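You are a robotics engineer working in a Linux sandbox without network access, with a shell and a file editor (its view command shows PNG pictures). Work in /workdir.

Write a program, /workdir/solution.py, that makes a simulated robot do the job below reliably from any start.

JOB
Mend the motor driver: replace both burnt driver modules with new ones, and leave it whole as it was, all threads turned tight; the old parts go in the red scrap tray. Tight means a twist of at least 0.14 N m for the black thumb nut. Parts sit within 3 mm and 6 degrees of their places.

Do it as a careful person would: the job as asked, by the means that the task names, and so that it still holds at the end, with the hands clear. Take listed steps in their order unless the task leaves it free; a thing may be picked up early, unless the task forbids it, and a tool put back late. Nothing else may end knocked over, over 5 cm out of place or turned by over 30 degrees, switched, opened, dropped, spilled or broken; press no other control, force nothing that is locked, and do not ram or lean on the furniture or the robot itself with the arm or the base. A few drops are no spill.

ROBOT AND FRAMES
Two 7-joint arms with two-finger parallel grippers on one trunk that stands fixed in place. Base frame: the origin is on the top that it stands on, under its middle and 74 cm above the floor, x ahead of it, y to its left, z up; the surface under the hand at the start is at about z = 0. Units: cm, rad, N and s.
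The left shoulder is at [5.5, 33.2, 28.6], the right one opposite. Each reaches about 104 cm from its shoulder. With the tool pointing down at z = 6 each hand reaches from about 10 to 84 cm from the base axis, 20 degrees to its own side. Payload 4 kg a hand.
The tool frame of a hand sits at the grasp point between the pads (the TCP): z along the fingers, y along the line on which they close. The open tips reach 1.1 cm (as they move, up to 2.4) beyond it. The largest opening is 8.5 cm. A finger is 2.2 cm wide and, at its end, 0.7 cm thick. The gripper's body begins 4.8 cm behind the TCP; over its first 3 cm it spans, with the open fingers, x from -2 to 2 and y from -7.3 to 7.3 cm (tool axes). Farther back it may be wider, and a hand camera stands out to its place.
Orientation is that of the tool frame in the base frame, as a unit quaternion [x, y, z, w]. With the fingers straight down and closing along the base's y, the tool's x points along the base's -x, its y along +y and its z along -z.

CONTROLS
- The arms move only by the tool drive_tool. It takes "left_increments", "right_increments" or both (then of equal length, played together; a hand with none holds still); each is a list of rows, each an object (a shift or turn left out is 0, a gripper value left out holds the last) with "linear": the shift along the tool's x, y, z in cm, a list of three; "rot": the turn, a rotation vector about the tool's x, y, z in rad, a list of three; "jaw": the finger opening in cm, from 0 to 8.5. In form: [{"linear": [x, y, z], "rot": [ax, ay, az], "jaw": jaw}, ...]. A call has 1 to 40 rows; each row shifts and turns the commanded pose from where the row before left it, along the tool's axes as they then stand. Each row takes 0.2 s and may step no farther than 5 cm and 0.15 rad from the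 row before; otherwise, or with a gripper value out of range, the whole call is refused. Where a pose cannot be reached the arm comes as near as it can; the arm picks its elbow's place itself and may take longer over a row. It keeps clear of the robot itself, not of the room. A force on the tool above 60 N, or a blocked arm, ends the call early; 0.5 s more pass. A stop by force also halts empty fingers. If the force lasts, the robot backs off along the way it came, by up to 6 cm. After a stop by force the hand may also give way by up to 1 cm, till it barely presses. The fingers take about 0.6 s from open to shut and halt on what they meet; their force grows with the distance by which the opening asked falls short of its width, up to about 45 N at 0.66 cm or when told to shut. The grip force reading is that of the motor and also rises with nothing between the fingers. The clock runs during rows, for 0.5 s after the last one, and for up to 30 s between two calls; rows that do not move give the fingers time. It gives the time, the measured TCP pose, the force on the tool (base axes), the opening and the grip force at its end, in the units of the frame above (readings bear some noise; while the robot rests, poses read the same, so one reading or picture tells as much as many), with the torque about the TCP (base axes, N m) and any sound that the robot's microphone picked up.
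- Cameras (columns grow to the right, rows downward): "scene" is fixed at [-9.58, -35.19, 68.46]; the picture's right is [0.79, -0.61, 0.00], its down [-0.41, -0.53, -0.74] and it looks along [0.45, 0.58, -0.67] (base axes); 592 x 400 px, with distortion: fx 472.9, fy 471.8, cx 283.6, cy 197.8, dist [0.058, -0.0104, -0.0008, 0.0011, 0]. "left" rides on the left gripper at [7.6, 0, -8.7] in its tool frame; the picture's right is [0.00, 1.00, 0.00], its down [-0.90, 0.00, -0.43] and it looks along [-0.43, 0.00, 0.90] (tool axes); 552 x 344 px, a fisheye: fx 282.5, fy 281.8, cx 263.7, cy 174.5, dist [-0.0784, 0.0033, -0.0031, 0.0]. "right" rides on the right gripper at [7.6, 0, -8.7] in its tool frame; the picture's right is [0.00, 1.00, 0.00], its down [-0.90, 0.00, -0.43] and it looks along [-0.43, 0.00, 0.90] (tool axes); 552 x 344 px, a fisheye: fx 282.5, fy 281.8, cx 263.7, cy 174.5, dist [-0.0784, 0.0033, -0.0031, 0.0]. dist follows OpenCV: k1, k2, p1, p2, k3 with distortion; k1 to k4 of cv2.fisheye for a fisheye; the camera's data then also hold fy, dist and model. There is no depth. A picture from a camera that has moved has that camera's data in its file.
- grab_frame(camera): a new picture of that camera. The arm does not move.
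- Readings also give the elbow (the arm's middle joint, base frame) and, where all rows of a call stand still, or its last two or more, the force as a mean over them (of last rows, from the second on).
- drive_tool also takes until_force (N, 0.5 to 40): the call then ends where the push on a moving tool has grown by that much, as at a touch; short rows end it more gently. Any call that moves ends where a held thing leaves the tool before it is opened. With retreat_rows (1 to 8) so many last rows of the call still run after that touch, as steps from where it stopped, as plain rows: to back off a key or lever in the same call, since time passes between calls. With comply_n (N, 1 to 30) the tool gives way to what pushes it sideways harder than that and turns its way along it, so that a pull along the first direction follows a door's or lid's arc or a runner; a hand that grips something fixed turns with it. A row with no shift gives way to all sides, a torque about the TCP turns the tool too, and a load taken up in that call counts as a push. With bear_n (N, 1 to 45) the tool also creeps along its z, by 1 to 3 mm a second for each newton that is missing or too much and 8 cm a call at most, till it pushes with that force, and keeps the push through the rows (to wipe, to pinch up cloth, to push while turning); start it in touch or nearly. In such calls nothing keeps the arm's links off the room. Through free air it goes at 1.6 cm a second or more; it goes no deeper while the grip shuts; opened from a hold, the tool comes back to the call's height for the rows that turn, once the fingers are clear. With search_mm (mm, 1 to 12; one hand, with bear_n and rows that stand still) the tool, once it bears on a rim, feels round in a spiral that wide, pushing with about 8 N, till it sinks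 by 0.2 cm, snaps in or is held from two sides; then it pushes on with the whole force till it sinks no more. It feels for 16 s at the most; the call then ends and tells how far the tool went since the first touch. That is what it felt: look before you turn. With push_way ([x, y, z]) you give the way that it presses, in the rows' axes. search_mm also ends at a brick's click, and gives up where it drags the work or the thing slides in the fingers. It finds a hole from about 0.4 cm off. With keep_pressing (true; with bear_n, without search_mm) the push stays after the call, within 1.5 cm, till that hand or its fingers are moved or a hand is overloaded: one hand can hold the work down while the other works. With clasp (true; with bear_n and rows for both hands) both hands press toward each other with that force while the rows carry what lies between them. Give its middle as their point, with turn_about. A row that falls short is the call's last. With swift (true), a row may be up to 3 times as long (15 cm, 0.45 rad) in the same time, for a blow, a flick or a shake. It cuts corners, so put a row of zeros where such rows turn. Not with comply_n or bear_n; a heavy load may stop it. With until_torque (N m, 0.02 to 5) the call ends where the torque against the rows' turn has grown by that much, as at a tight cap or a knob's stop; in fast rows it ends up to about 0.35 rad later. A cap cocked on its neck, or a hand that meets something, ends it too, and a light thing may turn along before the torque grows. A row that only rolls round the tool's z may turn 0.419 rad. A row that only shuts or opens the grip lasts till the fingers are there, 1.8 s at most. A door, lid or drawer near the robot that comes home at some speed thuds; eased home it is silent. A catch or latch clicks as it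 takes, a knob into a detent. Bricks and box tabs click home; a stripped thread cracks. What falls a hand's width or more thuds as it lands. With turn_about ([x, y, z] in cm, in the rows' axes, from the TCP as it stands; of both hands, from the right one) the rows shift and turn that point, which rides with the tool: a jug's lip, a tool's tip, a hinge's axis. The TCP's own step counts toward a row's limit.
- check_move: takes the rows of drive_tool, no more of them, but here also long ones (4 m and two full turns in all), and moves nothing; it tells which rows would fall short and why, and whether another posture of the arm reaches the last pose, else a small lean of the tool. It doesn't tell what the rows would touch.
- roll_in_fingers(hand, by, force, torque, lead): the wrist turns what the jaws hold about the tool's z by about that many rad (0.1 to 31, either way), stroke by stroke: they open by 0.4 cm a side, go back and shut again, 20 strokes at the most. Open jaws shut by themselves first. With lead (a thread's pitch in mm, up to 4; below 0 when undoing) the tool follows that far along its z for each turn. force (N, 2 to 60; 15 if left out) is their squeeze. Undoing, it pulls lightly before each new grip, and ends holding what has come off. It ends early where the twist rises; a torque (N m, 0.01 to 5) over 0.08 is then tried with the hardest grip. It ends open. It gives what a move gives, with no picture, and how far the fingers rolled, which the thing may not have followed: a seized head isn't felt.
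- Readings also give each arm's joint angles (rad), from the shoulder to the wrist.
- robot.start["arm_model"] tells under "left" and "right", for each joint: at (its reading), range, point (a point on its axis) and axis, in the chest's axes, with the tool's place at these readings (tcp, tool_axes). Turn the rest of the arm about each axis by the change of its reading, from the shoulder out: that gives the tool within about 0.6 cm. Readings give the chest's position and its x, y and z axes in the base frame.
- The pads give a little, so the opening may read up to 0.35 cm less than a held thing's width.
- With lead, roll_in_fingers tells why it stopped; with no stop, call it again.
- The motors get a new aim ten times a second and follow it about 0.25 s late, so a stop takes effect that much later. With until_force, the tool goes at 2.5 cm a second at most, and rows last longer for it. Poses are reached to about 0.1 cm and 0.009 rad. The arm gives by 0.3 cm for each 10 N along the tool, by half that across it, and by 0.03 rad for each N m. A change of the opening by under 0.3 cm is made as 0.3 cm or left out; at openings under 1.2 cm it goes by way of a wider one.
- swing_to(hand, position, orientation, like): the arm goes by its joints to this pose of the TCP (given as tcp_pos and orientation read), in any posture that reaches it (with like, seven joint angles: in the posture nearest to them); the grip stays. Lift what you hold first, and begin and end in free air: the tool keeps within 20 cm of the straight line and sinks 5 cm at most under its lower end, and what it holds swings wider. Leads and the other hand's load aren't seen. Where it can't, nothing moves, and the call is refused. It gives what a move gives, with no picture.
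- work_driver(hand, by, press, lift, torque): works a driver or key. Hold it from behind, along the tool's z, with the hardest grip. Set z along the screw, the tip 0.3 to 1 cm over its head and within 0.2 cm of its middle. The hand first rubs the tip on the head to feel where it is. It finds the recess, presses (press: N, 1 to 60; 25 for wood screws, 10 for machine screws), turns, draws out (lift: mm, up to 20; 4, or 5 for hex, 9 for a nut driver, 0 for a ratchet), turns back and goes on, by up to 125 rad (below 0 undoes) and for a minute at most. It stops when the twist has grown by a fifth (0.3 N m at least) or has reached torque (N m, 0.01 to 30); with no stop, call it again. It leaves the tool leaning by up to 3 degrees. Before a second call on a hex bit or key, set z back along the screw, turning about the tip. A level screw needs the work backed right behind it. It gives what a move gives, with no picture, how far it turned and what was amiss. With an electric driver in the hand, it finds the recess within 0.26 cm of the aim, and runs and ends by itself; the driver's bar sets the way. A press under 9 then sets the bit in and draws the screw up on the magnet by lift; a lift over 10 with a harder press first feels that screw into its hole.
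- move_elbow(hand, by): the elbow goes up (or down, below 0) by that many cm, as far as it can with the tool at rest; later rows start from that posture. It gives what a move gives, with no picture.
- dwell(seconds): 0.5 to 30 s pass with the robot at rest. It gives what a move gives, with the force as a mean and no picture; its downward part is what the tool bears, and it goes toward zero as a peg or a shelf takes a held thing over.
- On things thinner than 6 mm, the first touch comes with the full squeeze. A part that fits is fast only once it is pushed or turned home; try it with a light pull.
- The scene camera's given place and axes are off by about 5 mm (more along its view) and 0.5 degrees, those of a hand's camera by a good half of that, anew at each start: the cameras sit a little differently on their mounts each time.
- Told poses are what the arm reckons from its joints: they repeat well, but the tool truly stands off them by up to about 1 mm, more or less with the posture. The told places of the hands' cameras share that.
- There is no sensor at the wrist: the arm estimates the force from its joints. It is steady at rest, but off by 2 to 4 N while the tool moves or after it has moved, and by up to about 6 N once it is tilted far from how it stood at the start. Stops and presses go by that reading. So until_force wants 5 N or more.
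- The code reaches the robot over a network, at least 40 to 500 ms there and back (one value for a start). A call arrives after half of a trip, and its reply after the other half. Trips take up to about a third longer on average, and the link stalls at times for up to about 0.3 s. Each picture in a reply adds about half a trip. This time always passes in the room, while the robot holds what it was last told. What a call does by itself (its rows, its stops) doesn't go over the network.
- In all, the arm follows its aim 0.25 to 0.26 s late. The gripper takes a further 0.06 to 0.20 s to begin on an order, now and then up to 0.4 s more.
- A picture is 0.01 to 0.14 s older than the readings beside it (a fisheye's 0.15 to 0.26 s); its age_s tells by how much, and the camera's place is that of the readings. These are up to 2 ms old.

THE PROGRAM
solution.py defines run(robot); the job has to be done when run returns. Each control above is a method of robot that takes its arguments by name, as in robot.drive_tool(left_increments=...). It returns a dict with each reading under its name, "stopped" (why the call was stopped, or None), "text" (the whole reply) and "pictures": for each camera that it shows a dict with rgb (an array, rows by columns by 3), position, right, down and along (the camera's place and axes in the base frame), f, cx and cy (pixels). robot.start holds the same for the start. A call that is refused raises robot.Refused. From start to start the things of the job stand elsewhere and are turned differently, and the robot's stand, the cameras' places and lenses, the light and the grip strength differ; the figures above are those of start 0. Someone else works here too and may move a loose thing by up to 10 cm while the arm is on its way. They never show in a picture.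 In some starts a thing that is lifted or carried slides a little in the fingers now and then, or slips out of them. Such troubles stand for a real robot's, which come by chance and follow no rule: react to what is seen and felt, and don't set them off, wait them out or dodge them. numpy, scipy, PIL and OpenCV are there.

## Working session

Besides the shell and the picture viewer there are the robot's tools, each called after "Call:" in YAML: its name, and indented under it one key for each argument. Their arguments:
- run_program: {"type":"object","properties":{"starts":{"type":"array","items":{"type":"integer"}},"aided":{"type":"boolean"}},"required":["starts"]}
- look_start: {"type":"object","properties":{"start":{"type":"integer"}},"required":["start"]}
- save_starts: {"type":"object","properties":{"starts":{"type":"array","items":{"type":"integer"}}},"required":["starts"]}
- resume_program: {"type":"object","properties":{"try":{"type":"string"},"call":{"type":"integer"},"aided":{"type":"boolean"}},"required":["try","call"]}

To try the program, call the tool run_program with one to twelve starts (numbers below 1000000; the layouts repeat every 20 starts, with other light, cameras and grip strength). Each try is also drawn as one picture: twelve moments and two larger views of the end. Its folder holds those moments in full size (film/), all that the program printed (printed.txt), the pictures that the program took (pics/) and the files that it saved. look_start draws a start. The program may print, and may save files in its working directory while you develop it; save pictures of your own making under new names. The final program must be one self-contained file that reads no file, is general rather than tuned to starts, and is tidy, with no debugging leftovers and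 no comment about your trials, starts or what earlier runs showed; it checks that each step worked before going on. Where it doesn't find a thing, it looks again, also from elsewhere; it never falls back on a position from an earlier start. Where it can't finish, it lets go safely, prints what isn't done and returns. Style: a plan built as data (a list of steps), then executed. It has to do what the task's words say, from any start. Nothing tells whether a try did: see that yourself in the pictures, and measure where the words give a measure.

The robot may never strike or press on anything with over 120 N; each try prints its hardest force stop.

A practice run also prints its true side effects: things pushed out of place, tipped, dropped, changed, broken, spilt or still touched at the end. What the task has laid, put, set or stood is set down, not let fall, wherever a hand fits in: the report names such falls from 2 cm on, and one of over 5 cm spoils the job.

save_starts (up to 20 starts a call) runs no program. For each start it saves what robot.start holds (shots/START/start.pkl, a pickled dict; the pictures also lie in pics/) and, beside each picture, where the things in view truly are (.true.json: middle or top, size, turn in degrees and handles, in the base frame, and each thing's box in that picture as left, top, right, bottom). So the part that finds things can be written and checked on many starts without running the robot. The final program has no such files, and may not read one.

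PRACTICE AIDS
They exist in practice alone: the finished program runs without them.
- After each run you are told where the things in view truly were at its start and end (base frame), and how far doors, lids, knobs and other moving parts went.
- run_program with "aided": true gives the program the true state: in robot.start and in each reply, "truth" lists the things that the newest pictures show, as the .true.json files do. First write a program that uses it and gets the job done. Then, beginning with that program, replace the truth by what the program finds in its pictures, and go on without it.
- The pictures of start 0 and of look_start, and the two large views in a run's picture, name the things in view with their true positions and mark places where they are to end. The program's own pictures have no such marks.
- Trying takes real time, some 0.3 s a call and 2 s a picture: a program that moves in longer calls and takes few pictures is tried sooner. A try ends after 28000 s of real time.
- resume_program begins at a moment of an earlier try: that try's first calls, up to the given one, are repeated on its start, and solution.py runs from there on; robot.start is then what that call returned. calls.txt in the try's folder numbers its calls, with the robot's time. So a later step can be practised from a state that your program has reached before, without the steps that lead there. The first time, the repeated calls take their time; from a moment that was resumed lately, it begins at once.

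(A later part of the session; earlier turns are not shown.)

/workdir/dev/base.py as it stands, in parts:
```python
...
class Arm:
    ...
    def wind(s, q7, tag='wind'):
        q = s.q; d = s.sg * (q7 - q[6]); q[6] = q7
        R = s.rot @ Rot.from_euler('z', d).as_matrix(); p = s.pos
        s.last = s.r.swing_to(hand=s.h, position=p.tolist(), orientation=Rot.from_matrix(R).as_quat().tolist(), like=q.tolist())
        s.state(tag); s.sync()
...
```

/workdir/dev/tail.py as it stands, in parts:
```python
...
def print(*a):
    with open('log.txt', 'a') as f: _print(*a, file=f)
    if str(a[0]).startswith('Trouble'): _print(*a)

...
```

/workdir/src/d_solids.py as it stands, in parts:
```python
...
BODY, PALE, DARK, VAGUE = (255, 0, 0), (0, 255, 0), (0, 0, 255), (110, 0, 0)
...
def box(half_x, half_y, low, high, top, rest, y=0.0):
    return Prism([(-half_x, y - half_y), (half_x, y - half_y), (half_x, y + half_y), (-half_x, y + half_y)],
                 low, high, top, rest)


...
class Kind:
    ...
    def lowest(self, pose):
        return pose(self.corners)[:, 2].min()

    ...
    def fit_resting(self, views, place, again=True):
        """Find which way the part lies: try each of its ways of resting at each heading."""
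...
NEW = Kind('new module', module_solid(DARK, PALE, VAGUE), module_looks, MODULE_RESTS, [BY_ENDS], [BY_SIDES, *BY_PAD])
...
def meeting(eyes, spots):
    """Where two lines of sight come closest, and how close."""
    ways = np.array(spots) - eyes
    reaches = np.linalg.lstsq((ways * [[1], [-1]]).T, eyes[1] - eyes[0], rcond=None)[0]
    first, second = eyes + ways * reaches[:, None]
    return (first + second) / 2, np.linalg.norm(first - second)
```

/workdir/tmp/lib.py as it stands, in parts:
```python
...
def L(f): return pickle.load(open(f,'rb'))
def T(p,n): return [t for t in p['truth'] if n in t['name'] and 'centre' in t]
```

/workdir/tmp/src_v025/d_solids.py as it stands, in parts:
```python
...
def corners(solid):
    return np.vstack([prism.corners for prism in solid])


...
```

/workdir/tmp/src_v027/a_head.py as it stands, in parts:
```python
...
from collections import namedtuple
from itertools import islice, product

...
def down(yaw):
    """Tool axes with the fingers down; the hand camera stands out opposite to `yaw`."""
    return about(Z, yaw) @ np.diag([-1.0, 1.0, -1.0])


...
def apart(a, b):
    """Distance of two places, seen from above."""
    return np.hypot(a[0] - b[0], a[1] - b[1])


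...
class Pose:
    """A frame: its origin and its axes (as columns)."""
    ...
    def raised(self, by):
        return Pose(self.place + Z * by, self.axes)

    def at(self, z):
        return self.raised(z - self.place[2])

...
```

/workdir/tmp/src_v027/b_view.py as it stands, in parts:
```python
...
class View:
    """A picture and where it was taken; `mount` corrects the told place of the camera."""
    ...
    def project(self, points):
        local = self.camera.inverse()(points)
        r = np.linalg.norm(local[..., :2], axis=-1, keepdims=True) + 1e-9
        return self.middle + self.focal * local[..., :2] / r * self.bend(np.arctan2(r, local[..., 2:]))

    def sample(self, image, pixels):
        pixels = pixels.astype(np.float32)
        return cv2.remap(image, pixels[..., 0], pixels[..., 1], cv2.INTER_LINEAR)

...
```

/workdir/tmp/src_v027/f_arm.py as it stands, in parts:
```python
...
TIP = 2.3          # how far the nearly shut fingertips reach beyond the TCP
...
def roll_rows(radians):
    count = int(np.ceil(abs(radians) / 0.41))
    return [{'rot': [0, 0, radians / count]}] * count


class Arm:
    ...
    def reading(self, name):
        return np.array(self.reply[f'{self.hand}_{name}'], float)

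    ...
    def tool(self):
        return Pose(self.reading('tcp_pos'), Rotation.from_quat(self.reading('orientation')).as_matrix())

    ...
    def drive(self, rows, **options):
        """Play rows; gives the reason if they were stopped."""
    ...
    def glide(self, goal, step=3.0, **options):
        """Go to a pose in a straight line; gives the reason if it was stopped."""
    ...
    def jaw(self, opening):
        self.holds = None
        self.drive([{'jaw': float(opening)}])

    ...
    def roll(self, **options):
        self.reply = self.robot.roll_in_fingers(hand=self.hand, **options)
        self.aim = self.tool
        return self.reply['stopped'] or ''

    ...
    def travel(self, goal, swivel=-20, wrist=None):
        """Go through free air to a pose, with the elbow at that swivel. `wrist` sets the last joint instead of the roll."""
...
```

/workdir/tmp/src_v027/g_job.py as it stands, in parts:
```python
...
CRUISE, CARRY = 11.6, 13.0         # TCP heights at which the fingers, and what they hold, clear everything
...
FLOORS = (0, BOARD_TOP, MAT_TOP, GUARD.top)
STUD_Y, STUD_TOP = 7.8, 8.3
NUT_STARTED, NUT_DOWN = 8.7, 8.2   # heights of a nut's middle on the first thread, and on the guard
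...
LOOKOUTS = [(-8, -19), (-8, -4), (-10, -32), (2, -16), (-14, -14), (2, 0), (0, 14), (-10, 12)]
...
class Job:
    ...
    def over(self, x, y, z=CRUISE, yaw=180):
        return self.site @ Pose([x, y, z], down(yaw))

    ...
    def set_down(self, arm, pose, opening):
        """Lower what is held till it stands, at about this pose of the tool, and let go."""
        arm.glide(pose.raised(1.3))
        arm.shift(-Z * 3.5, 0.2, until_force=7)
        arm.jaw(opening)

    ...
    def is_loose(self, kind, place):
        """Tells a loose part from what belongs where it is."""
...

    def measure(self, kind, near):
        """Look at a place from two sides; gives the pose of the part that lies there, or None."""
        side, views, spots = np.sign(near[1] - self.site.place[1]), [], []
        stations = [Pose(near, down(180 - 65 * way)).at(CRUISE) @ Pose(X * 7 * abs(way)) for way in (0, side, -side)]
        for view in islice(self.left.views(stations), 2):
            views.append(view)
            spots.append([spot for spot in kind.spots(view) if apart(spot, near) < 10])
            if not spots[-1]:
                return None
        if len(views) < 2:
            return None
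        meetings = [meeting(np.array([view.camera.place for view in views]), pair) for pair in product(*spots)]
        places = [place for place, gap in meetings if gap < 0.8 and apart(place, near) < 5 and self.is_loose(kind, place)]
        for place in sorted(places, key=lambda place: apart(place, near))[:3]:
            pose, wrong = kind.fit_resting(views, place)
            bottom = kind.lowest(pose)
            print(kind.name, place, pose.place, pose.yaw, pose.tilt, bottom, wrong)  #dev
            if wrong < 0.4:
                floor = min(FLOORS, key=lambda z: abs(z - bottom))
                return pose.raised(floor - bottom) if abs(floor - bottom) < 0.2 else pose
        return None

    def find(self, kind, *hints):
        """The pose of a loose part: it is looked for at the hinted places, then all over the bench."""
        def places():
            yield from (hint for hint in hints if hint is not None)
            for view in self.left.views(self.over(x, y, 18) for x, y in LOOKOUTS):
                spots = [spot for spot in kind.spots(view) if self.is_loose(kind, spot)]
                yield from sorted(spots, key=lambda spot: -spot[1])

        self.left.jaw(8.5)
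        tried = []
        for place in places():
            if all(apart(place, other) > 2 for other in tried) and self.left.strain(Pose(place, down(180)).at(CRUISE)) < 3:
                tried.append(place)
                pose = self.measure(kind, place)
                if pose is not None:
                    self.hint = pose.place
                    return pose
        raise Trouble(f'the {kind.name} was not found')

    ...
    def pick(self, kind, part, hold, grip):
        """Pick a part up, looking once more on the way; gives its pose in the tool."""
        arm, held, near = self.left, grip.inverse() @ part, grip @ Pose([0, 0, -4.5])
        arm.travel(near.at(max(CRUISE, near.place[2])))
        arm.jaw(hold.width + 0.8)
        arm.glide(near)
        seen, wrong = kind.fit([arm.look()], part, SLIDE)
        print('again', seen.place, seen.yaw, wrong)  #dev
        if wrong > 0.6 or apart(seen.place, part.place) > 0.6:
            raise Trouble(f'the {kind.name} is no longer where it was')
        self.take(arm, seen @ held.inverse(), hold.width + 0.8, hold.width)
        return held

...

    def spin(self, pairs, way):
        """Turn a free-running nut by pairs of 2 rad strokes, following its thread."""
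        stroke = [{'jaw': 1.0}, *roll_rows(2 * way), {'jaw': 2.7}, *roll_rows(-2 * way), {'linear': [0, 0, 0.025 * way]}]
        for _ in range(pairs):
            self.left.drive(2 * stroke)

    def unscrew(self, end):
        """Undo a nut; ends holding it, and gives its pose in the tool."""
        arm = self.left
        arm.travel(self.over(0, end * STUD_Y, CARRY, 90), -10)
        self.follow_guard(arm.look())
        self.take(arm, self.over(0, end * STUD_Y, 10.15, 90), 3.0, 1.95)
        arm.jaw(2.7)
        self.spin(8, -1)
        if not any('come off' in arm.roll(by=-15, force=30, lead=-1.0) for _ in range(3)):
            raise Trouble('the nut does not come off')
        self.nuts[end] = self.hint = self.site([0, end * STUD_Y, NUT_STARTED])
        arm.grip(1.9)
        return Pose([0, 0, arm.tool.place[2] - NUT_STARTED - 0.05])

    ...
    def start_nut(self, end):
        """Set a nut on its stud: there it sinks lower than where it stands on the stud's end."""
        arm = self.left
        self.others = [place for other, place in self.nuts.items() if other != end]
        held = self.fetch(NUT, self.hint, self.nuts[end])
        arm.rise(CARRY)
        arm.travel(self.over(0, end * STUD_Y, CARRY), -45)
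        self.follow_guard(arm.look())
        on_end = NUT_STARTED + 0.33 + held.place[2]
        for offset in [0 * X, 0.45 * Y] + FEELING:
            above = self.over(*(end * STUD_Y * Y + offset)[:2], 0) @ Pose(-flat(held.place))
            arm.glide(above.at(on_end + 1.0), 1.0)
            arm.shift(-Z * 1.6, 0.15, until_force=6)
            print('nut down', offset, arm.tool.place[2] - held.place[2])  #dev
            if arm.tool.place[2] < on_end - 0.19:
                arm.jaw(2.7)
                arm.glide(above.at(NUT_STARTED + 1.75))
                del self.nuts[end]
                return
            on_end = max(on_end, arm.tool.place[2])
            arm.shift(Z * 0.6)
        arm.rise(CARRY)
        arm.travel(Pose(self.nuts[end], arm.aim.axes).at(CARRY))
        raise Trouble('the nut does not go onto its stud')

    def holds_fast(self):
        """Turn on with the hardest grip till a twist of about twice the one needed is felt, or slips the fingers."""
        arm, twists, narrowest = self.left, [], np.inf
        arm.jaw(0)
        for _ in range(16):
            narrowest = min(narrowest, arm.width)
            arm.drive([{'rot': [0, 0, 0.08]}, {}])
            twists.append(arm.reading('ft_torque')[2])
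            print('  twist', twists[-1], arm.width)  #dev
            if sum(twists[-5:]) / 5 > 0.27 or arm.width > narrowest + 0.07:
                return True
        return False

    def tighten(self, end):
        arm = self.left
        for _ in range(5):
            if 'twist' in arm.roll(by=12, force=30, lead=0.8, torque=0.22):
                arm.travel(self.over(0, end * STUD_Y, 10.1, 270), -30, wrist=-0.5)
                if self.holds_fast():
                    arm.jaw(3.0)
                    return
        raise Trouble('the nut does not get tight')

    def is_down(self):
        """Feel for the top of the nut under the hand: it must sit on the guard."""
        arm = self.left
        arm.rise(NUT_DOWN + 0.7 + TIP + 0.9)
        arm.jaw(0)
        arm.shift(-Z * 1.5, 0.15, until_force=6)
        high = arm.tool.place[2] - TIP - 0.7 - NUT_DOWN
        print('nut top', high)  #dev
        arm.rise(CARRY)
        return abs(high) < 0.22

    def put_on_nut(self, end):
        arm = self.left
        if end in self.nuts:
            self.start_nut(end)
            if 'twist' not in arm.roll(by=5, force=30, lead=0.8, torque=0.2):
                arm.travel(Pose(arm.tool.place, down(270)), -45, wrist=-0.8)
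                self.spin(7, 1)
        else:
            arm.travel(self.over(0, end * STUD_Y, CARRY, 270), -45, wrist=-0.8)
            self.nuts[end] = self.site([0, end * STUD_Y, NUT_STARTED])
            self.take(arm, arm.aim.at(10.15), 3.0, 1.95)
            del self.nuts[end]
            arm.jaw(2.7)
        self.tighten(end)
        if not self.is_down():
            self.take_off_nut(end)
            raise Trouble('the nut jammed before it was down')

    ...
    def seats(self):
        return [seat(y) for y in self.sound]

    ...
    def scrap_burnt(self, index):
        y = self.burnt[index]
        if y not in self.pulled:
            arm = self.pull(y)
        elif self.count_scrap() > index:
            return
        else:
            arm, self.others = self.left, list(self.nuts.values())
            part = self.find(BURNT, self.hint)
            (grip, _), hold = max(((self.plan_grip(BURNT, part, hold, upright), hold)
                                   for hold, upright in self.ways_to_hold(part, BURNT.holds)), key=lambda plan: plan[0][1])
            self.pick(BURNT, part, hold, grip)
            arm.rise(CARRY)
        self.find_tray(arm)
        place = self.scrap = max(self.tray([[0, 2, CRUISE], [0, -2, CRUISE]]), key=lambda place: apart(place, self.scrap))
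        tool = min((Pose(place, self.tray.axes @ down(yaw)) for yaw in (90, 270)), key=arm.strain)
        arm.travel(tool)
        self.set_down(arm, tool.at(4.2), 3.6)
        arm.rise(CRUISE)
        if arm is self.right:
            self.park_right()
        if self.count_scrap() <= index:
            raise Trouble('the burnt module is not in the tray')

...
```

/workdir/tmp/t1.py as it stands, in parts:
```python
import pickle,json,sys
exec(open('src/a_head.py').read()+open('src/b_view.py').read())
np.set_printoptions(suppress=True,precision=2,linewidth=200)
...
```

```bash
cd /workdir && for r in runs/027_*; do echo $r; grep -B1 ' roll_ ' $r/log.txt | grep -v '^--' | sed -E 's/F \[[^]]*\]//' | cut -c1-260; done
```

```text
runs/027_start0
   37 l drive 26 rows   -> [33.55, 9.19, 10.48]  w 2.72 q7 0.79 el [21. 23. 67.] t 152.2   
   38 l roll_  {'by': -15, 'force': 30, 'lead': -1.0} -> [33.46, 9.1, 11.11]  w 1.88 q7 -2.97 el [ 8.  5. 60.] t 179.7  -7.854 it has come off its thread and is still held
   67 l drive 26 rows   -> [33.52, 24.75, 10.46]  w 2.72 q7 1.24 el [19. 30. 69.] t 292.8   
   68 l roll_  {'by': -15, 'force': 30, 'lead': -1.0} -> [33.35, 24.77, 11.16]  w 1.88 q7 -3.00 el [15.  5. 59.] t 336.9  -11.694 it has come off its thread and is still held
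runs/027_start1
   39 l drive 26 rows   -> [28.49, -0.72, 10.46]  w 2.73 q7 0.42 el [20. 18. 65.] t 156.4   
   40 l roll_  {'by': -15, 'force': 30, 'lead': -1.0} -> [28.51, -0.86, 11.05]  w 1.89 q7 -3.00 el [ 3.  5. 60.] t 183.6  -7.505 it has come off its thread and is still held
   69 l drive 26 rows   -> [28.43, 14.81, 10.46]  w 2.73 q7 0.81 el [17. 26. 69.] t 295.6   
   70 l roll_  {'by': -15, 'force': 30, 'lead': -1.0} -> [28.4, 14.76, 11.09]  w 1.89 q7 -3.06 el [ 4. -2. 52.] t 325.0  -8.378 it has come off its thread and is still held
   401 l drive 1 rows   -> [28.69, 14.89, 10.44]  w 2.67 q7 0.37 el [ 6.  7. 62.] t 980.2   
   402 l roll_  {'by': 5, 'force': 30, 'lead': 0.8, 'torque': 0.2} -> [28.56, 14.91, 10.36]  w 2.88 q7 0.74 el [22. 31. 68.] t 1002.8  4.992 
   414 l drive 26 rows   -> [28.54, 14.86, 10.02]  w 2.67 q7 -1.14 el [ 9. 14. 66.] t 1075.5   
   415 l roll_  {'by': 12, 'force': 30, 'lead': 0.8, 'torque': 0.22} -> [28.53, 14.98, 9.94]  w 3.09 q7 0.73 el [17. 25. 68.] t 1115.5  6.248 the twist at the wrist rose to the torque asked for
   456 l drive 1 rows   -> [28.34, -0.75, 10.48]  w 2.67 q7 -0.15 el [ 2.  4. 59.] t 1183.7   
   457 l roll_  {'by': 5, 'force': 30, 'lead': 0.8, 'torque': 0.2} -> [28.44, -0.74, 10.36]  w 2.88 q7 0.76 el [20. 18. 65.] t 1205.1  4.992 
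   468 l drive 26 rows   -> [28.47, -0.77, 10.1]  w 2.73 q7 -1.13 el [ 8.  9. 63.] t 1275.3   
   469 l roll_  {'by': 12, 'force': 30, 'lead': 0.8, 'torque': 0.22} -> [28.48, -0.7, 10.0]  w 2.88 q7 1.05 el [21. 18. 65.] t 1314.5  6.004 the twist at the wrist rose to the torque asked for
runs/027_start12
   37 l drive 26 rows   -> [33.5, 4.28, 10.52]  w 2.71 q7 0.62 el [22. 21. 65.] t 149.9   
   38 l roll_  {'by': -15, 'force': 30, 'lead': -1.0} -> [33.47, 4.23, 11.17]  w 1.88 q7 -3.00 el [ 8.  6. 61.] t 177.1  -7.679 it has come off its thread and is still held
   67 l drive 26 rows   -> [33.51, 19.86, 10.41]  w 2.71 q7 1.13 el [19. 28. 68.] t 288.3   
   68 l roll_  {'by': -15, 'force': 30, 'lead': -1.0} -> [33.42, 19.83, 11.08]  w 1.88 q7 -3.00 el [12.  3. 58.] t 316.8  -8.378 it has come off its thread and is still held
   395 l drive 1 rows   -> [33.43, 19.75, 10.42]  w 2.68 q7 0.56 el [13.  7. 61.] t 958.2   
   396 l roll_  {'by': 5, 'force': 30, 'lead': 0.8, 'torque': 0.2} -> [33.54, 19.78, 10.34]  w 3.04 q7 1.00 el [23. 34. 67.] t 980.8  4.992 
   408 l drive 26 rows   -> [33.55, 19.8, 10.04]  w 2.68 q7 -1.13 el [15. 15. 66.] t 1053.9   
   409 l roll_  {'by': 12, 'force': 30, 'lead': 0.8, 'torque': 0.22} -> [33.57, 19.88, 9.96]  w 2.88 q7 0.78 el [19. 27. 68.] t 1082.7  5.637 the twist at the wrist rose to the torque asked for
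   452 l drive 1 rows   -> [33.22, 4.25, 10.45]  w 2.76 q7 0.04 el [ 7.  4. 59.] t 1154.1   
   453 l roll_  {'by': 5, 'force': 30, 'lead': 0.8, 'torque': 0.2} -> [33.42, 4.24, 10.39]  w 2.88 q7 0.88 el [23. 21. 65.] t 1175.7  4.992 
   464 l drive 26 rows   -> [33.4, 4.26, 10.13]  w 2.68 q7 -1.13 el [12. 10. 63.] t 1248.6   
   465 l roll_  {'by': 12, 'force': 30, 'lead': 0.8, 'torque': 0.22} -> [33.37, 4.22, 10.02]  w 3.08 q7 0.89 el [22. 21. 65.] t 1277.5  5.637 the twist at the wrist rose to the torque asked for
runs/027_start14
   40 l drive 26 rows   -> [28.47, 9.25, 10.5]  w 2.74 q7 0.76 el [17. 22. 68.] t 148.6   
   41 l roll_  {'by': -15, 'force': 30, 'lead': -1.0} -> [28.54, 9.16, 11.12]  w 1.87 q7 -3.00 el [ 3.  6. 61.] t 176.4  -7.854 it has come off its thread and is still held
   70 l drive 26 rows   -> [28.56, 24.78, 10.5]  w 2.74 q7 0.19 el [25. 47. 64.] t 282.4   
   71 l roll_  {'by': -15, 'force': 30, 'lead': -1.0} -> [28.51, 24.82, 11.05]  w 1.87 q7 -3.01 el [11.  7. 61.] t 312.1  -8.552 it has come off its thread and is still held
   387 l drive 1 rows   -> [28.41, 24.76, 10.45]  w 2.66 q7 0.75 el [12.  9. 63.] t 842.9   
   388 l roll_  {'by': 5, 'force': 30, 'lead': 0.8, 'torque': 0.2} -> [28.77, 24.97, 10.56]  w 2.09 q7 3.03 el [35. 54. 51.] t 856.3  4.346 the arm was blocked (upper arm on something outside); the commanded pose is now the measured one
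   403 l drive 26 rows   -> [28.73, 24.95, 10.28]  w 2.74 q7 -1.97 el [16. 30. 69.] t 934.3   
   404 l roll_  {'by': 12, 'force': 30, 'lead': 0.8, 'torque': 0.22} -> [28.5, 24.95, 10.02]  w 2.88 q7 0.23 el [18. 35. 69.] t 983.2  12.008 
   405 l roll_  {'by': 12, 'force': 30, 'lead': 0.8, 'torque': 0.22} -> [28.5, 24.94, 9.97]  w 2.88 q7 0.09 el [18. 34. 69.] t 998.4  0.716 the twist at the wrist rose to the torque asked for
   447 l drive 1 rows   -> [28.46, 9.34, 10.49]  w 2.66 q7 0.16 el [ 4.  6. 61.] t 1057.1   
   448 l roll_  {'by': 5, 'force': 30, 'lead': 0.8, 'torque': 0.2} -> [28.49, 9.26, 10.59]  w 1.87 q7 3.08 el [31. 32. 63.] t 1067.6  4.224 the arm was blocked (upper arm on something outside); the commanded pose is now the measured one
   461 l drive 26 rows   -> [28.51, 9.24, 10.34]  w 2.74 q7 -1.12 el [ 8. 13. 65.] t 1145.4   
   462 l roll_  {'by': 12, 'force': 30, 'lead': 0.8, 'torque': 0.22} -> [28.44, 9.25, 10.06]  w 2.88 q7 1.59 el [22. 26. 67.] t 1191.8  10.821 the twist at the wrist rose to the torque asked for
runs/027_start15
   36 l drive 26 rows   -> [28.55, 4.16, 10.47]  w 2.68 q7 0.59 el [19. 20. 67.] t 147.6   
   37 l roll_  {'by': -15, 'force': 30, 'lead': -1.0} -> [28.55, 4.12, 11.06]  w 1.87 q7 -3.00 el [ 3.  5. 60.] t 174.9  -7.679 it has come off its thread and is still held
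   66 l drive 26 rows   -> [28.59, 19.77, 10.5]  w 2.68 q7 0.38 el [22. 37. 67.] t 282.9   
   67 l roll_  {'by': -15, 'force': 30, 'lead': -1.0} -> [28.45, 19.76, 11.14]  w 1.87 q7 -3.06 el [ 8. -0. 55.] t 312.8  -8.552 it has come off its thread and is still held
   376 l drive 1 rows   -> [28.51, 19.72, 10.44]  w 2.72 q7 0.55 el [ 8.  8. 62.] t 880.7   
   377 l roll_  {'by': 5, 'force': 30, 'lead': 0.8, 'torque': 0.2} -> [28.56, 19.76, 10.41]  w 2.95 q7 0.76 el [21. 35. 68.] t 903.6  4.992 
   390 l drive 26 rows   -> [28.53, 19.78, 10.15]  w 2.68 q7 -1.41 el [12. 20. 68.] t 976.4   
   391 l roll_  {'by': 12, 'force': 30, 'lead': 0.8, 'torque': 0.22} -> [28.55, 19.77, 10.04]  w 2.88 q7 1.00 el [18. 29. 69.] t 1006.5  5.742 the twist at the wrist rose to the torque asked for
   426 l drive 1 rows   -> [28.54, 4.17, 10.46]  w 2.75 q7 -0.00 el [ 3.  5. 60.] t 1065.3   
   427 l roll_  {'by': 5, 'force': 30, 'lead': 0.8, 'torque': 0.2} -> [28.55, 4.18, 10.37]  w 2.88 q7 0.80 el [20. 21. 66.] t 1086.0  4.992 
   438 l drive 26 rows   -> [28.5, 4.2, 10.06]  w 2.68 q7 -1.08 el [ 7. 10. 64.] t 1155.9   
   439 l roll_  {'by': 12, 'force': 30, 'lead': 0.8, 'torque': 0.22} -> [28.58, 4.28, 9.97]  w 2.88 q7 1.03 el [19. 20. 66.] t 1185.2  5.637 the twist at the wrist rose to the torque asked for
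runs/027_start16
   33 l drive 26 rows   -> [33.59, 4.17, 10.51]  w 2.72 q7 0.62 el [23. 21. 65.] t 148.6   
   34 l roll_  {'by': -15, 'force': 30, 'lead': -1.0} -> [33.37, 4.17, 11.1]  w 1.88 q7 -3.01 el [ 8.  6. 60.] t 175.9  -7.679 it has come off its thread and is still held
   63 l drive 26 rows   -> [33.66, 19.73, 10.46]  w 2.68 q7 1.13 el [19. 27. 68.] t 290.5   
   64 l roll_  {'by': -15, 'force': 30, 'lead': -1.0} -> [33.49, 19.71, 11.12]  w 1.88 q7 -3.01 el [12.  3. 58.] t 318.9  -8.378 it has come off its thread and is still held
   472 l drive 1 rows   -> [33.7, 19.72, 10.44]  w 2.68 q7 0.55 el [13.  7. 61.] t 1152.4   
   473 l roll_  {'by': 5, 'force': 30, 'lead': 0.8, 'torque': 0.2} -> [33.51, 19.79, 10.37]  w 2.88 q7 1.02 el [22. 34. 67.] t 1174.8  4.992 
   485 l drive 26 rows   -> [33.47, 19.79, 10.09]  w 2.72 q7 -1.13 el [15. 15. 66.] t 1249.2   
   486 l roll_  {'by': 12, 'force': 30, 'lead': 0.8, 'torque': 0.22} -> [33.61, 19.8, 10.05]  w 2.88 q7 0.99 el [20. 28. 68.] t 1279.0  5.637 the twist at the wrist rose to the torque asked for
   523 l drive 1 rows   -> [33.52, 4.24, 10.43]  w 2.72 q7 0.04 el [ 8.  4. 59.] t 1344.5   
   524 l roll_  {'by': 5, 'force': 30, 'lead': 0.8, 'torque': 0.2} -> [33.5, 4.12, 10.41]  w 2.88 q7 0.89 el [22. 21. 65.] t 1366.0  4.992 
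   535 l drive 26 rows   -> [33.5, 4.12, 10.16]  w 2.68 q7 -1.11 el [12. 10. 63.] t 1437.6   
   536 l roll_  {'by': 12, 'force': 30, 'lead': 0.8, 'torque': 0.22} -> [33.49, 4.05, 10.06]  w 3.08 q7 0.98 el [22. 21. 65.] t 1466.9  5.637 the twist at the wrist rose to the torque asked for
runs/027_start2
   31 l drive 26 rows   -> [33.38, -0.73, 10.45]  w 2.73 q7 0.53 el [23. 18. 64.] t 149.4   
   32 l roll_  {'by': -15, 'force': 30, 'lead': -1.0} -> [33.28, -0.73, 11.07]  w 1.88 q7 -2.96 el [ 7.  4. 59.] t 177.5  -7.505 it has come off its thread and is still held
   61 l drive 26 rows   -> [33.49, 14.9, 10.49]  w 2.73 q7 0.99 el [20. 25. 68.] t 293.7   
   62 l roll_  {'by': -15, 'force': 30, 'lead': -1.0} -> [33.51, 14.86, 11.02]  w 1.88 q7 -3.00 el [ 9.  3. 57.] t 321.9  -8.203 it has come off its thread and is still held
   391 l drive 1 rows   -> [33.52, 15.17, 10.42]  w 2.67 q7 0.40 el [10.  6. 61.] t 1038.2   
   392 l roll_  {'by': 5, 'force': 30, 'lead': 0.8, 'torque': 0.2} -> [33.38, 14.94, 10.4]  w 2.87 q7 0.99 el [22. 30. 67.] t 1060.3  4.992 
   404 l drive 26 rows   -> [33.39, 14.91, 10.16]  w 2.73 q7 -1.13 el [13. 14. 65.] t 1134.8   
   405 l roll_  {'by': 12, 'force': 30, 'lead': 0.8, 'torque': 0.22} -> [33.36, 14.96, 10.08]  w 2.87 q7 0.86 el [20. 25. 68.] t 1163.9  5.637 the twist at the wrist rose to the torque asked for
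   439 l drive 1 rows   -> [33.29, -0.57, 10.62]  w 2.67 q7 -0.11 el [ 7.  3. 58.] t 1228.4   
   440 l roll_  {'by': 5, 'force': 30, 'lead': 0.8, 'torque': 0.2} -> [33.4, -0.63, 10.64]  w 2.87 q7 0.74 el [24. 20. 64.] t 1250.1  4.992 
   451 l drive 26 rows   -> [33.4, -0.65, 10.39]  w 2.73 q7 -1.12 el [12.  9. 62.] t 1322.6   
   452 l roll_  {'by': 12, 'force': 30, 'lead': 0.8, 'torque': 0.22} -> [33.36, -0.68, 10.31]  w 2.93 q7 0.48 el [23. 18. 64.] t 1353.8  6.283 the twist at the wrist rose to the torque asked for
runs/027_start9
   43 l drive 26 rows   -> [28.52, -5.76, 10.52]  w 2.72 q7 0.36 el [21. 15. 64.] t 153.2   
   44 l roll_  {'by': -15, 'force': 30, 'lead': -1.0} -> [28.45, -5.85, 11.1]  w 1.88 q7 -3.01 el [ 4.  4. 59.] t 179.8  -7.33 it has come off its thread and is still held
   73 l drive 26 rows   -> [28.43, 9.7, 10.48]  w 2.72 q7 0.77 el [17. 22. 68.] t 282.0   
   74 l roll_  {'by': -15, 'force': 30, 'lead': -1.0} -> [28.32, 9.76, 11.05]  w 1.88 q7 -3.01 el [ 2.  2. 57.] t 310.0  -8.029 it has come off its thread and is still held
   400 l drive 1 rows   -> [28.72, 9.86, 10.41]  w 2.67 q7 0.19 el [ 4.  6. 61.] t 860.8   
   401 l roll_  {'by': 5, 'force': 30, 'lead': 0.8, 'torque': 0.2} -> [28.56, 9.85, 10.36]  w 2.88 q7 0.70 el [22. 27. 67.] t 882.7  4.992 
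   413 l drive 26 rows   -> [28.55, 9.8, 10.07]  w 2.67 q7 -1.13 el [ 9. 13. 65.] t 951.7   
   414 l roll_  {'by': 12, 'force': 30, 'lead': 0.8, 'torque': 0.22} -> [28.58, 9.89, 10.04]  w 3.04 q7 0.44 el [17. 22. 68.] t 982.3  6.091 the twist at the wrist rose to the torque asked for
   455 l drive 1 rows   -> [28.54, -5.69, 10.5]  w 2.67 q7 -0.27 el [ 3.  2. 57.] t 1037.3   
   456 l roll_  {'by': 5, 'force': 30, 'lead': 0.8, 'torque': 0.2} -> [28.51, -5.71, 10.45]  w 2.88 q7 0.74 el [20. 14. 64.] t 1058.4  4.992 
   467 l drive 26 rows   -> [28.48, -5.74, 10.14]  w 2.72 q7 -1.11 el [ 9.  7. 62.] t 1126.3   
   468 l roll_  {'by': 12, 'force': 30, 'lead': 0.8, 'torque': 0.22} -> [28.6, -5.7, 10.08]  w 2.88 q7 0.85 el [21. 15. 64.] t 1155.7  5.463 the twist at the wrist rose to the torque asked for
```

```bash
cd /workdir && python3 - <<'E'
import re
p='src/g_job.py'; s=open(p).read()
def rep(a,b,n=1):
    global s
    assert s.count(a)==n,(s.count(a),a)
    s=s.replace(a,b)

old=s[s.index("    def measure(self, kind, near):"):s.index("    def find(self, kind, *hints):")]
rep(old,'''    def loose_views(self, kind, stations):
        """Views in which the tray and the fitted modules, which are as red as a new module, are blacked out."""
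        for view in self.left.views(stations):
            if kind is NEW:
                view.hide(self.tray(box(4.75, 5.75, 1, 2.9, BODY, BODY).corners))
                for each in self.seats():
                    view.hide((self.site @ each)(1.1 * NEW.corners))
            yield view

    def match(self, kind, views, near):
        """The pose of the part that two views show near a place, or None."""
        spots = [[spot for spot in kind.spots(view) if apart(spot, near) < 10] for view in views]
        meetings = [meeting(np.array([view.camera.place for view in views]), pair) for pair in product(*spots)]
        places = [place for group in ([place for place, gap in meetings if gap < 0.8], spots[0] + spots[1])
                  for place in sorted(group, key=lambda place: apart(place, near))
                  if apart(place, near) < 5 and self.is_loose(kind, place)]
        for place in places[:3]:
            pose, wrong = kind.fit_resting(views, place)
            bottom = kind.lowest(pose)
            print(kind.name, place, pose.place, pose.yaw, pose.tilt, bottom, wrong)  #dev
            if wrong < 0.4 and self.is_loose(kind, pose.place):
                floor = min(FLOORS, key=lambda z: abs(z - bottom))
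                return pose.raised(floor - bottom) if abs(floor - bottom) < 0.2 else pose
        return None

    def measure(self, kind, near):
        """Look at a place from two or three sides; gives the pose of the part that lies there, or None."""
        side, views = np.sign(near[1] - self.site.place[1]), []
        stations = [Pose(near, down(180 - 65 * way)).at(CRUISE) @ Pose(X * 7 * abs(way)) for way in (0, side, -side)]
        for view in self.loose_views(kind, stations):
            for other in views:
                pose = self.match(kind, [other, view], near)
                if pose is not None:
                    return pose
            views.append(view)
        return None

''')
rep("            for view in self.left.views(self.over(x, y, 18) for x, y in LOOKOUTS):\n                spots","            for view in self.loose_views(kind, [self.over(x, y, 18) for x, y in LOOKOUTS]):\n                spots")
rep("if wrong > 0.6 or apart(seen.place, part.place) > 0.6:","if wrong > 0.9 or apart(seen.place, part.place) > 0.6:")
rep("        arm.travel(tool)\n        self.set_down(arm, tool.at(4.2), 3.6)","        arm.travel(tool)\n        self.hint = place\n        self.set_down(arm, tool.at(4.2), 3.6)")
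rep("arm.width > narrowest + 0.07","arm.width > narrowest + 0.1")
rep("high = arm.tool.place[2] - TIP - 0.7 - NUT_DOWN","high = arm.tool.place[2] - TIP - 0.8 - NUT_DOWN")
rep('''    def spin(self, pairs, way):
        """Turn a free-running nut by pairs of 2 rad strokes, following its thread."""
''','''    def wind(self, wrist):
        """Roll the open hand round a nut to this wrist angle: near the wrist's stops the elbow swings wide."""
        self.left.drive([{'jaw': 2.7}, *roll_rows(wrist - self.left.reading('joint angles')[6])])

    def screw(self, strokes):
        """Turn a nut on, stroke by stroke; tells whether the twist rose."""
        for _ in range(strokes):
            self.wind(-1.1)
            if 'twist' in self.left.roll(by=2.1, force=30, lead=0.8, torque=0.22):
                return True
        return False

    def spin(self, pairs, way):
        """Turn a free-running nut by pairs of 2 rad strokes, following its thread."""
        self.wind(0.6 if way < 0 else -1.1)
''')
rep("        arm.jaw(2.7)\n        self.spin(8, -1)","        self.spin(8, -1)")
rep("""        for _ in range(5):
            if 'twist' in arm.roll(by=12, force=30, lead=0.8, torque=0.22):
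                arm.travel(self.over(0, end * STUD_Y, 10.1, 270), -30, wrist=-0.5)
                if self.holds_fast():
                    arm.jaw(3.0)
                    return
""","""        for _ in range(5):
            if self.screw(6):
                self.wind(-0.5)
                arm.glide(Pose(self.site([0, end * STUD_Y, 10.1]), arm.aim.axes))
                if self.holds_fast():
                    arm.jaw(3.0)
                    return
""")
rep("""            if 'twist' not in arm.roll(by=5, force=30, lead=0.8, torque=0.2):
                arm.travel(Pose(arm.tool.place, down(270)), -45, wrist=-0.8)
                self.spin(7, 1)
""","""            if not self.screw(2):
                self.spin(7, 1)
""")
rep("            del self.nuts[end]\n            arm.jaw(2.7)\n","            del self.nuts[end]\n")
open(p,'w').write(s)

p='src/b_view.py'; s=open(p).read()
rep("    def sample(self, image, pixels):",'''    def hide(self, corners):
        """Black out the convex solid with these corners."""
        points = corners[:, None, None] + (corners[:, None] - corners[:, None, None]) * np.linspace(0, 1, 7)[:, None]
        cv2.fillConvexPoly(self.rgb, cv2.convexHull(np.int32(self.project(points).reshape(-1, 2))), (0, 0, 0))

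    def sample(self, image, pixels):''')
open(p,'w').write(s)
p='src/a_head.py'; s=open(p).read()
rep("from itertools import islice, product","from itertools import product")
open(p,'w').write(s)
E
grep -n "holds" src/g_job.py | head -20; grep -v '^   [0-9]' runs/027_start0/log.txt | tail -60 | cut -c1-200
```

```text
66:            if arm.holds:
69:            if arm.holds or (arm.width > 1 and arm.reading('grip_force') > 10):
158:    def ways_to_hold(self, part, holds):
160:        lines = [(hold, part.axes @ hold.axis) for hold in holds]
198:        for hold, upright in self.ways_to_hold(part, [hold for hold in kind.holds if part.tilt < 50 or hold.depth > 0.5]):
228:                                           for hold, upright in self.ways_to_hold(part, kind.fitting_holds)),
357:    def holds_fast(self):
376:                if self.holds_fast():
546:        """One hand holds the chassis down by the next module inward while the other pulls; gives the puller."""
594:                                   for hold, upright in self.ways_to_hold(part, BURNT.holds)), key=lambda plan: plan[0][1])
  option 1.26 -41.99999999995801 (0, np.float64(-41.99999999995801)) [0.086 0.    2.494] 0.2393942352584706
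again [24.181  9.346  2.003] -179.13736845613022 0.5647455052617348
new module [24.209  9.868  2.236] [24.201  9.846  2.153] -179.6207593542382 0.0 1.073082554306934 0.07271568828373705
  grip [0.   0.   1.45] 0.9992990523902433
again [24.143  9.801  2.08 ] -179.80355766840592 0.06950756967743546
depth [ 0.181 -0.203  0.38 ]
site [33.607 16.907  0.   ] 0.1968305262591572 0.06533168653304124
in socket [0.041 0.068 0.672] 1.0788829694940236 0.06414945111838495
pressed [-0.102  1.563  5.99 ] 0.03000000000000025 snap
site [33.568 16.921  0.   ] 0.3342985678015872 0.06304420442486741
== 11 scrap the second burnt module (after call 345)
site [33.573 16.919  0.   ] 0.33307396866579475 0.06318092270919946
tray [36.73 -1.28  2.9 ] 0.0 11.3 9.200000000000001
tray [36.97  -1.516  2.9  ] 0.0 11.200000000000001 9.200000000000001
scrap 10.57
== 12 fit the second new module (after call 389)
site [33.626 16.905  0.   ] 0.7212556769241296 0.07224087380330514
in socket [ 0.985 -1.237 -1.3  ] 0.9541100742897967 6.3404591819725535
new module [34.925 18.7    6.045] [34.885 18.723  5.892] -86.96961963571978 0.0 4.812372845740129 0.9115601058092097
new module [35.919 16.751  8.175] [35.863 16.85   7.93 ] -125.39142444747607 0.0 6.849995930900131 1.3273594862927414
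new module [34.927 16.195  6.   ] [34.893 16.261  5.874] -92.90024020597812 0.0 4.7940429590405635 0.8902001500930621
new module [34.697 19.178  6.151] [34.649 19.24   5.976] -93.91916962424708 0.0 4.89566548712866 0.9021673135108232
Trouble with "fit the second new module": the new module was not found
site [33.601 16.904  0.   ] 0.5999965372684671 0.06641900422681324
in socket [ 0.984 -1.206 -1.268] 0.7132877278123639 5.328373728218761
new module [34.83  19.189  6.184] [34.794 19.193  6.066] -84.93112133303357 0.0 4.9857697584216965 0.9384014701238651
new module [35.082 18.564  6.224] [34.993 18.636  5.992] -85.64713449698299 0.0 4.912276651862101 0.9286479321279922
new module [36.061 16.703  8.263] [36.01  16.807  8.026] -125.89939042738435 0.0 6.945873209581967 1.3598586463430582
new module [35.035 16.174  6.127] [35.029 16.18   6.017] -84.85251855862172 0.0 4.936500929187334 0.9331857244732209
new module [34.654 18.606  6.193] [34.601 18.668  5.953] -93.95794025209659 0.0 4.872856992057638 0.9278923021196652
new module [34.645 16.178  6.113] [34.618 16.211  5.96 ] -94.1337486406163 0.0 4.880304216549343 0.9043448593711462
new module [35.413 16.707  8.263] [35.382 16.796  8.015] -125.23461486692209 0.0 6.935493418493234 1.3341672634493968
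Trouble with "fit the second new module": the new module was not found
site [33.607 16.921  0.   ] 0.5733339690608859 0.06728321907911351
in socket [ 0.981 -1.227 -1.3  ] -0.3092902723876692 7.247204314023581
new module [35.003 19.229  6.132] [34.947 19.271  5.959] -93.40074956229255 0.0 4.879358571377272 0.9252447372626547
new module [35.034 18.201  6.129] [34.985 18.268  5.907] -94.52858454486208 0.0 4.8273061113085936 0.9271554977869921
new module [35.025 15.74   6.11 ] [35.019 15.795  5.93 ] -86.30837928374088 0.0 4.850359180890255 0.91724518554407
new module [36.051 15.977  8.236] [35.996 16.138  7.952] -127.09413306847543 0.0 6.872438718136848 1.328072549991624
new module [34.699 18.604  6.133] [34.655 18.657  5.929] -93.22309083928899 0.0 4.849388317293868 0.9336019674872745
new module [34.708 16.14   6.105] [34.683 16.175  5.958] -84.85154778951956 0.0 4.877797035267714 0.9317883623827334
new module [35.501 16.649  8.248] [35.489 16.74   8.032] -126.08867332173457 0.0 6.952180961612161 1.3785610497365663
new module [34.699 18.046  6.125] [34.67  17.98   5.913] -84.88582084204116 0.0 4.83255152284447 0.8976643624043988
new module [35.5   19.897  8.256] [35.471 19.812  8.047] -54.18285836402226 0.0 6.966539166892932 1.3711449086430416
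new module [34.715 20.509  6.156] [34.659 20.455  5.988] -84.51228553288372 0.0 4.908462745341975 0.9250375413359452
Trouble with "fit the second new module": the new module was not found
site [33.614 16.899  0.   ] 0.5578623302851673 0.07538663973898727
in socket [ 1.073 -1.309 -1.3  ] 0.6542867685670728 7.560896942503583
new module [34.819 19.154  6.197] [34.768 19.215  6.017] -84.33025894738755 0.0 4.936625188804012 0.9269745041352767
new module [35.022 18.781  6.179] [34.991 18.829  5.998] -85.78254511554363 0.0 4.9179089285120305 0.9310064918308552
new module [36.056 16.973  8.28 ] [36.021 17.071  8.057] -125.51440317404953 0.0 6.976626632179407 1.3588074433947692
new module [35.05  16.329  6.15 ] [35.013 16.361  6.004] -84.96526973113325 0.0 4.924253794954227 0.9324209561761884
new module [34.688 18.578  6.147] [34.652 18.646  5.936] -92.95815843411671 0.0 4.855644264582336 0.9166149007648597
new module [34.684 16.143  6.084] [34.673 16.172  5.963] -84.66055935188254 0.0 4.883389487404377 0.9096340079152494
new module [35.48  16.653  8.238] [35.465 16.753  8.   ] -125.73948187629938 0.0 6.920144667309222 1.3297074321617874
new module [34.692 18.037  6.113] [34.653 17.956  5.895] -84.77894168205752 0.0 4.814907459623491 0.893059326824347
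new module [35.462 19.864  8.229] [35.437 19.782  8.018] -53.8755371037622 0.0 6.938283762876392 1.3531613583186026
new module [34.657 20.496  6.12 ] [34.637 20.442  5.951] -84.86497078333758 0.0 4.87100548876953 0.9270730416085705
Trouble with "fit the second new module": the new module was not found
FAILED 12 fit the second new module
```

```bash
cd /workdir && python3 - <<'E'
p='src/g_job.py'; s=open(p).read()
def rep(a,b,n=1):
    global s
    assert s.count(a)==n,(s.count(a),a)
    s=s.replace(a,b)
rep("""        self.left.drive([{'jaw': 2.7}, *roll_rows(wrist - self.left.reading('joint angles')[6])])
""","""        self.left.jaw(2.7)
        self.left.drive(roll_rows(wrist - self.left.reading('joint angles')[6]))
""")
open(p,'w').write(s)
p='src/f_arm.py'; s=open(p).read()
rep("count = int(np.ceil(abs(radians) / 0.41))","count = 1 + int(abs(radians) / 0.41)")
open(p,'w').write(s)
E
python3 build.py dev None 027_start14 16
cat > tmp/t30.py <<'E'
exec(open('tmp/lib.py').read())
run='runs/027_start0'
st=L(run+'/state12.pkl')
unpack = lambda v: Pose(*v[1:]) if isinstance(v, tuple) and len(v) == 3 and isinstance(v[0], str) else {k: unpack(x) for k, x in v.items()} if isinstance(v, dict) else v
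job=Job.__new__(Job); vars(job).update(unpack(st['job']))
fs=[f for f in sorted(glob.glob(run+'/p*.pkl')) if int(f[-7:-4])>389][:16]
ims=[];vs=[]
for f in fs:
    p=L(f); v=View(p,p['mount'])
    v.hide(job.tray(box(4.75, 5.75, 1, 2.9, BODY, BODY).corners))
    for each in job.seats(): v.hide((job.site @ each)(1.1 * NEW.corners))
    print(f,p['tcp'],[s for s in NEW.spots(v)])
    ims.append(v.rgb.astype(np.uint8)); vs.append(v)
print([(t['name'],t['centre']) for t in T(p,'module')])
im=np.vstack([np.hstack(ims[i:i+3]) for i in range(0,9,3)])
cv2.imwrite('tmp/o.png',im[...,::-1])
E
python3 tmp/t30.py
```

```text
resume 027_start14 call 365
runs/027_start0/p392.pkl [31.6  16.9  12.11] []
runs/027_start0/p396.pkl [25.83 -2.15 17.98] [array([28.39 ,  2.622,  1.6  ])]
runs/027_start0/p399.pkl [34.39 19.74 11.62] []
runs/027_start0/p401.pkl [37.37 13.31 11.6 ] [array([27.964,  2.877,  1.6  ])]
runs/027_start0/p403.pkl [28.38  2.61 11.63] [array([28.445,  2.884,  1.6  ])]
runs/027_start0/p405.pkl [31.32  9.01 11.61] []
runs/027_start0/p407.pkl [25.67 12.82 18.01] [array([28.35 ,  2.425,  1.6  ])]
runs/027_start0/p411.pkl [ 24.06 -15.22  17.99] [array([28.395,  2.845,  1.6  ])]
runs/027_start0/p414.pkl [35.84  0.95 18.  ] [array([28.407,  2.93 ,  1.6  ])]
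runs/027_start0/p417.pkl [32.89 22.73 11.6 ] []
runs/027_start0/p419.pkl [35.8  16.39 11.55] [array([27.91 ,  2.713,  1.6  ])]
runs/027_start0/p422.pkl [19.82  2.73 18.02] [array([28.55 ,  2.566,  1.6  ])]
runs/027_start0/p425.pkl [35.65 17.02 18.02] [array([28.109,  2.465,  1.6  ])]
runs/027_start0/p428.pkl [33.46 30.96 18.04] []
runs/027_start0/p430.pkl [23.45 28.76 18.01] []
runs/027_start0/p436.pkl [31.62 16.89 12.08] []
[('red driver module', [33.6, 21.4, 2.8]), ('red driver module', [28.5, 2.8, 1.8]), ('red driver module', [33.6, 15.5, 2.8]), ('red driver module', [33.6, 18.4, 2.8]), ('burnt driver module', [36.9, -3.6, 2.2]), ('burnt driver module', [36.8, 0.8, 2.2])]
```

View /workdir/tmp/o.png

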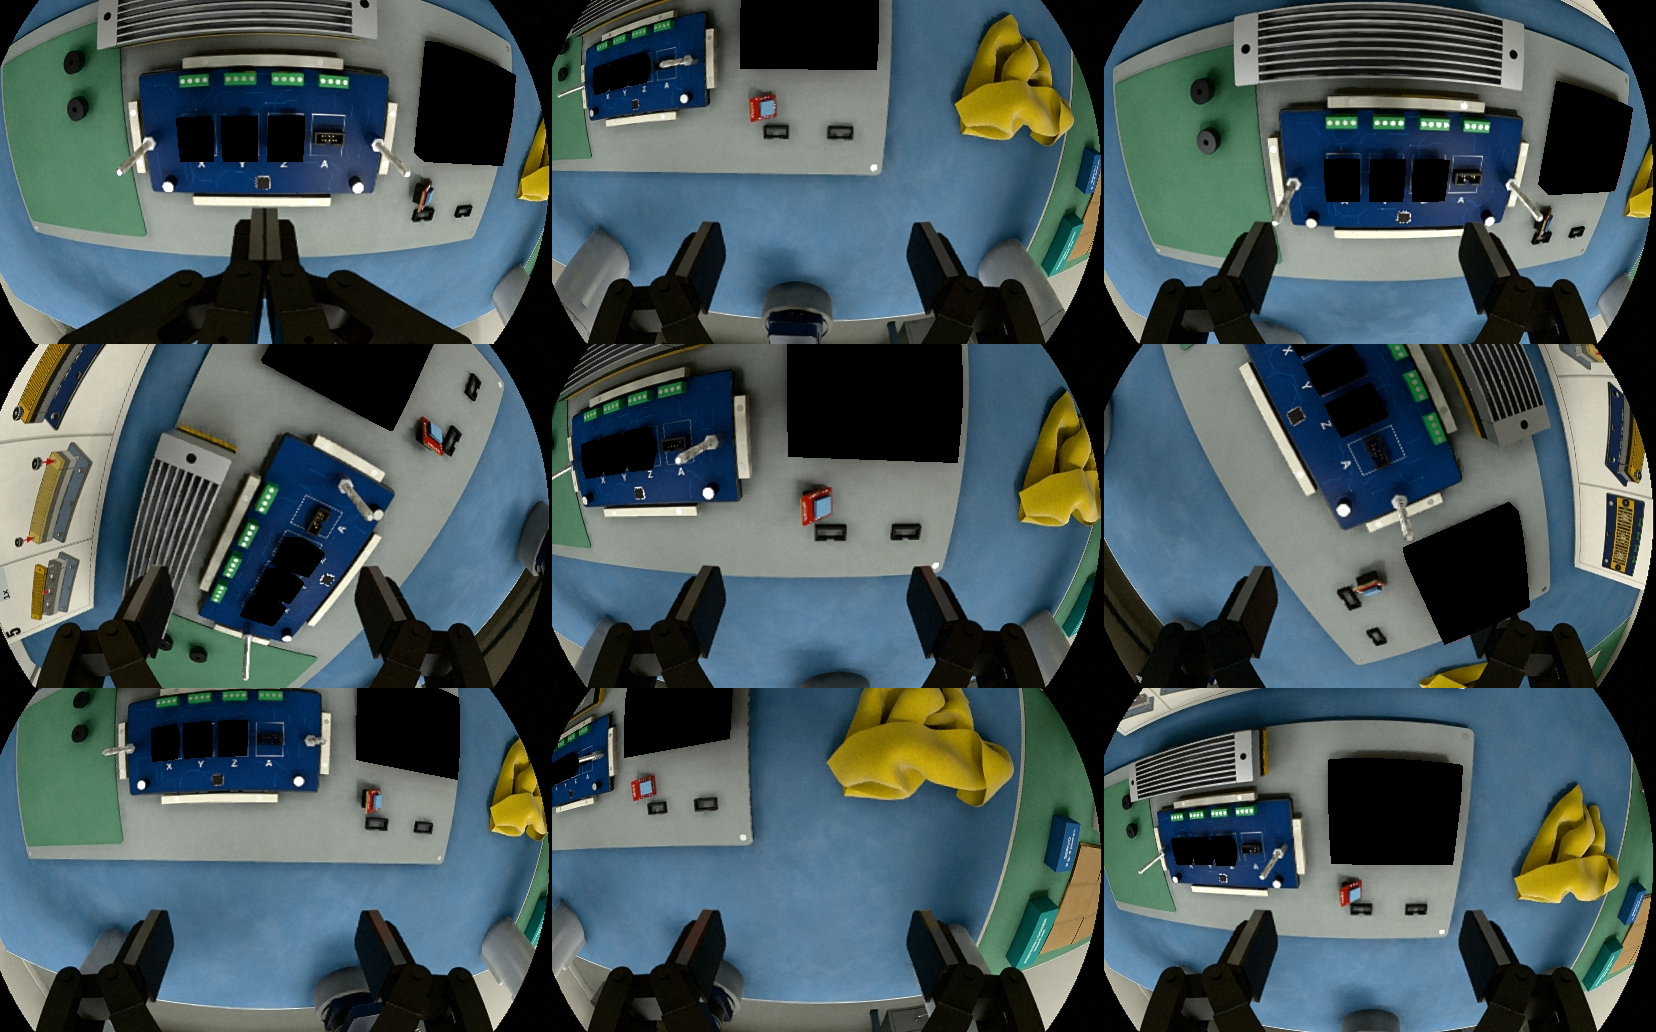

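Call:
resume_program:
  try: "027_start14"
  call: 365
  aided: true

```text
start 14: the program ran to its end; ended at 1174 s after 131 calls; force stops 0; side effects: none; picture: runs/028_start14/film.png
truly, at the start (base frame, cm): heat sink middle [28.5, 17.0, 4.5], turned -90.0 degrees; fan block middle [28.5, 17.0, 6.0], turned -90.0 degrees; yellow fan guard middle [28.5, 17.0, 7.1], turned -90.0 degrees; red driver module middle [14.8, 8.8, 0.8], turned 160.0 degrees; red driver module middle [13.8, -6.9, 0.8], turned 26.0 degrees; black thumb nut middle [28.5, 24.8, 8.2], turned -90.0 degrees; black thumb nut middle [28.5, 9.2, 8.2], turned -90.0 degrees; red scrap tray top [32.0, -1.5, 1.4], turned -90.0 degrees; red scrap tray middle [32.0, -1.5, 2.1], turned -90.0 degrees; driver leaflet middle [55.9, 10.4, 13.3], turned -93.0 degrees; driver chassis middle [28.5, 17.0, 4.6], turned -90.0 degrees; repair fixture board middle [28.5, 19.0, 1.0], turned -90.0 degrees; yellow cloth middle [27.7, -25.8, 2.3], its own corners [[37.0, -24.8, 0.1], [33.1, -31.1, 0.1], [22.2, -29.9, 0.1], [24.7, -16.2, 1.0]], 22% lying open
truly, at the end (base frame, cm): heat sink middle [28.5, 17.0, 4.5], turned -90.0 degrees; fan block middle [28.5, 17.0, 6.0], turned -90.0 degrees; yellow fan guard middle [28.5, 17.0, 7.1], turned -91.0 degrees; black thumb nut middle [28.6, 24.8, 8.2], turned 129.0 degrees; black thumb nut middle [28.4, 9.2, 8.2], turned 105.0 degrees; burnt driver module middle [31.9, -3.4, 2.2], turned 89.0 degrees; burnt driver module middle [32.0, 0.5, 2.2], turned 90.0 degrees; red scrap tray top [32.0, -1.5, 1.4], turned -90.0 degrees; driver chassis middle [28.5, 17.0, 4.6], turned -91.0 degrees; repair fixture board middle [28.5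, 19.0, 1.0], turned -90.0 degrees; servo box middle [18.5, -51.0, 1.7], turned -87.0 degrees; screen box middle [24.5, -68.0, 1.5], turned -87.0 degrees; carton leaflet middle [49.4, -65.0, 13.3], turned -90.0 degrees; brown carton left top flap middle [14.5, -67.0, 0.8], turned to 0.0 degrees (shut 90.0, open 0.0); yellow cloth middle [27.7, -25.8, 2.3], its own corners [[37.0, -24.8, 0.1], [33.1, -31.1, 0.1], [22.2, -29.9, 0.1], [24.7, -16.2, 1.0]], 22% lying open; red scrap tray middle [32.0, -1.5, 2.1], turned -90.0 degrees
truly, parts that move: brown carton front top flap turns from 90 (shut) to 0 (open) degrees: 0 at the start, 0 to 0 on the way, 0 at the end; brown carton left top flap turns from 90 (shut) to 0 (open) degrees: 0 at the start, 0 to 0 on the way, 0 at the end
ALL DONE
```

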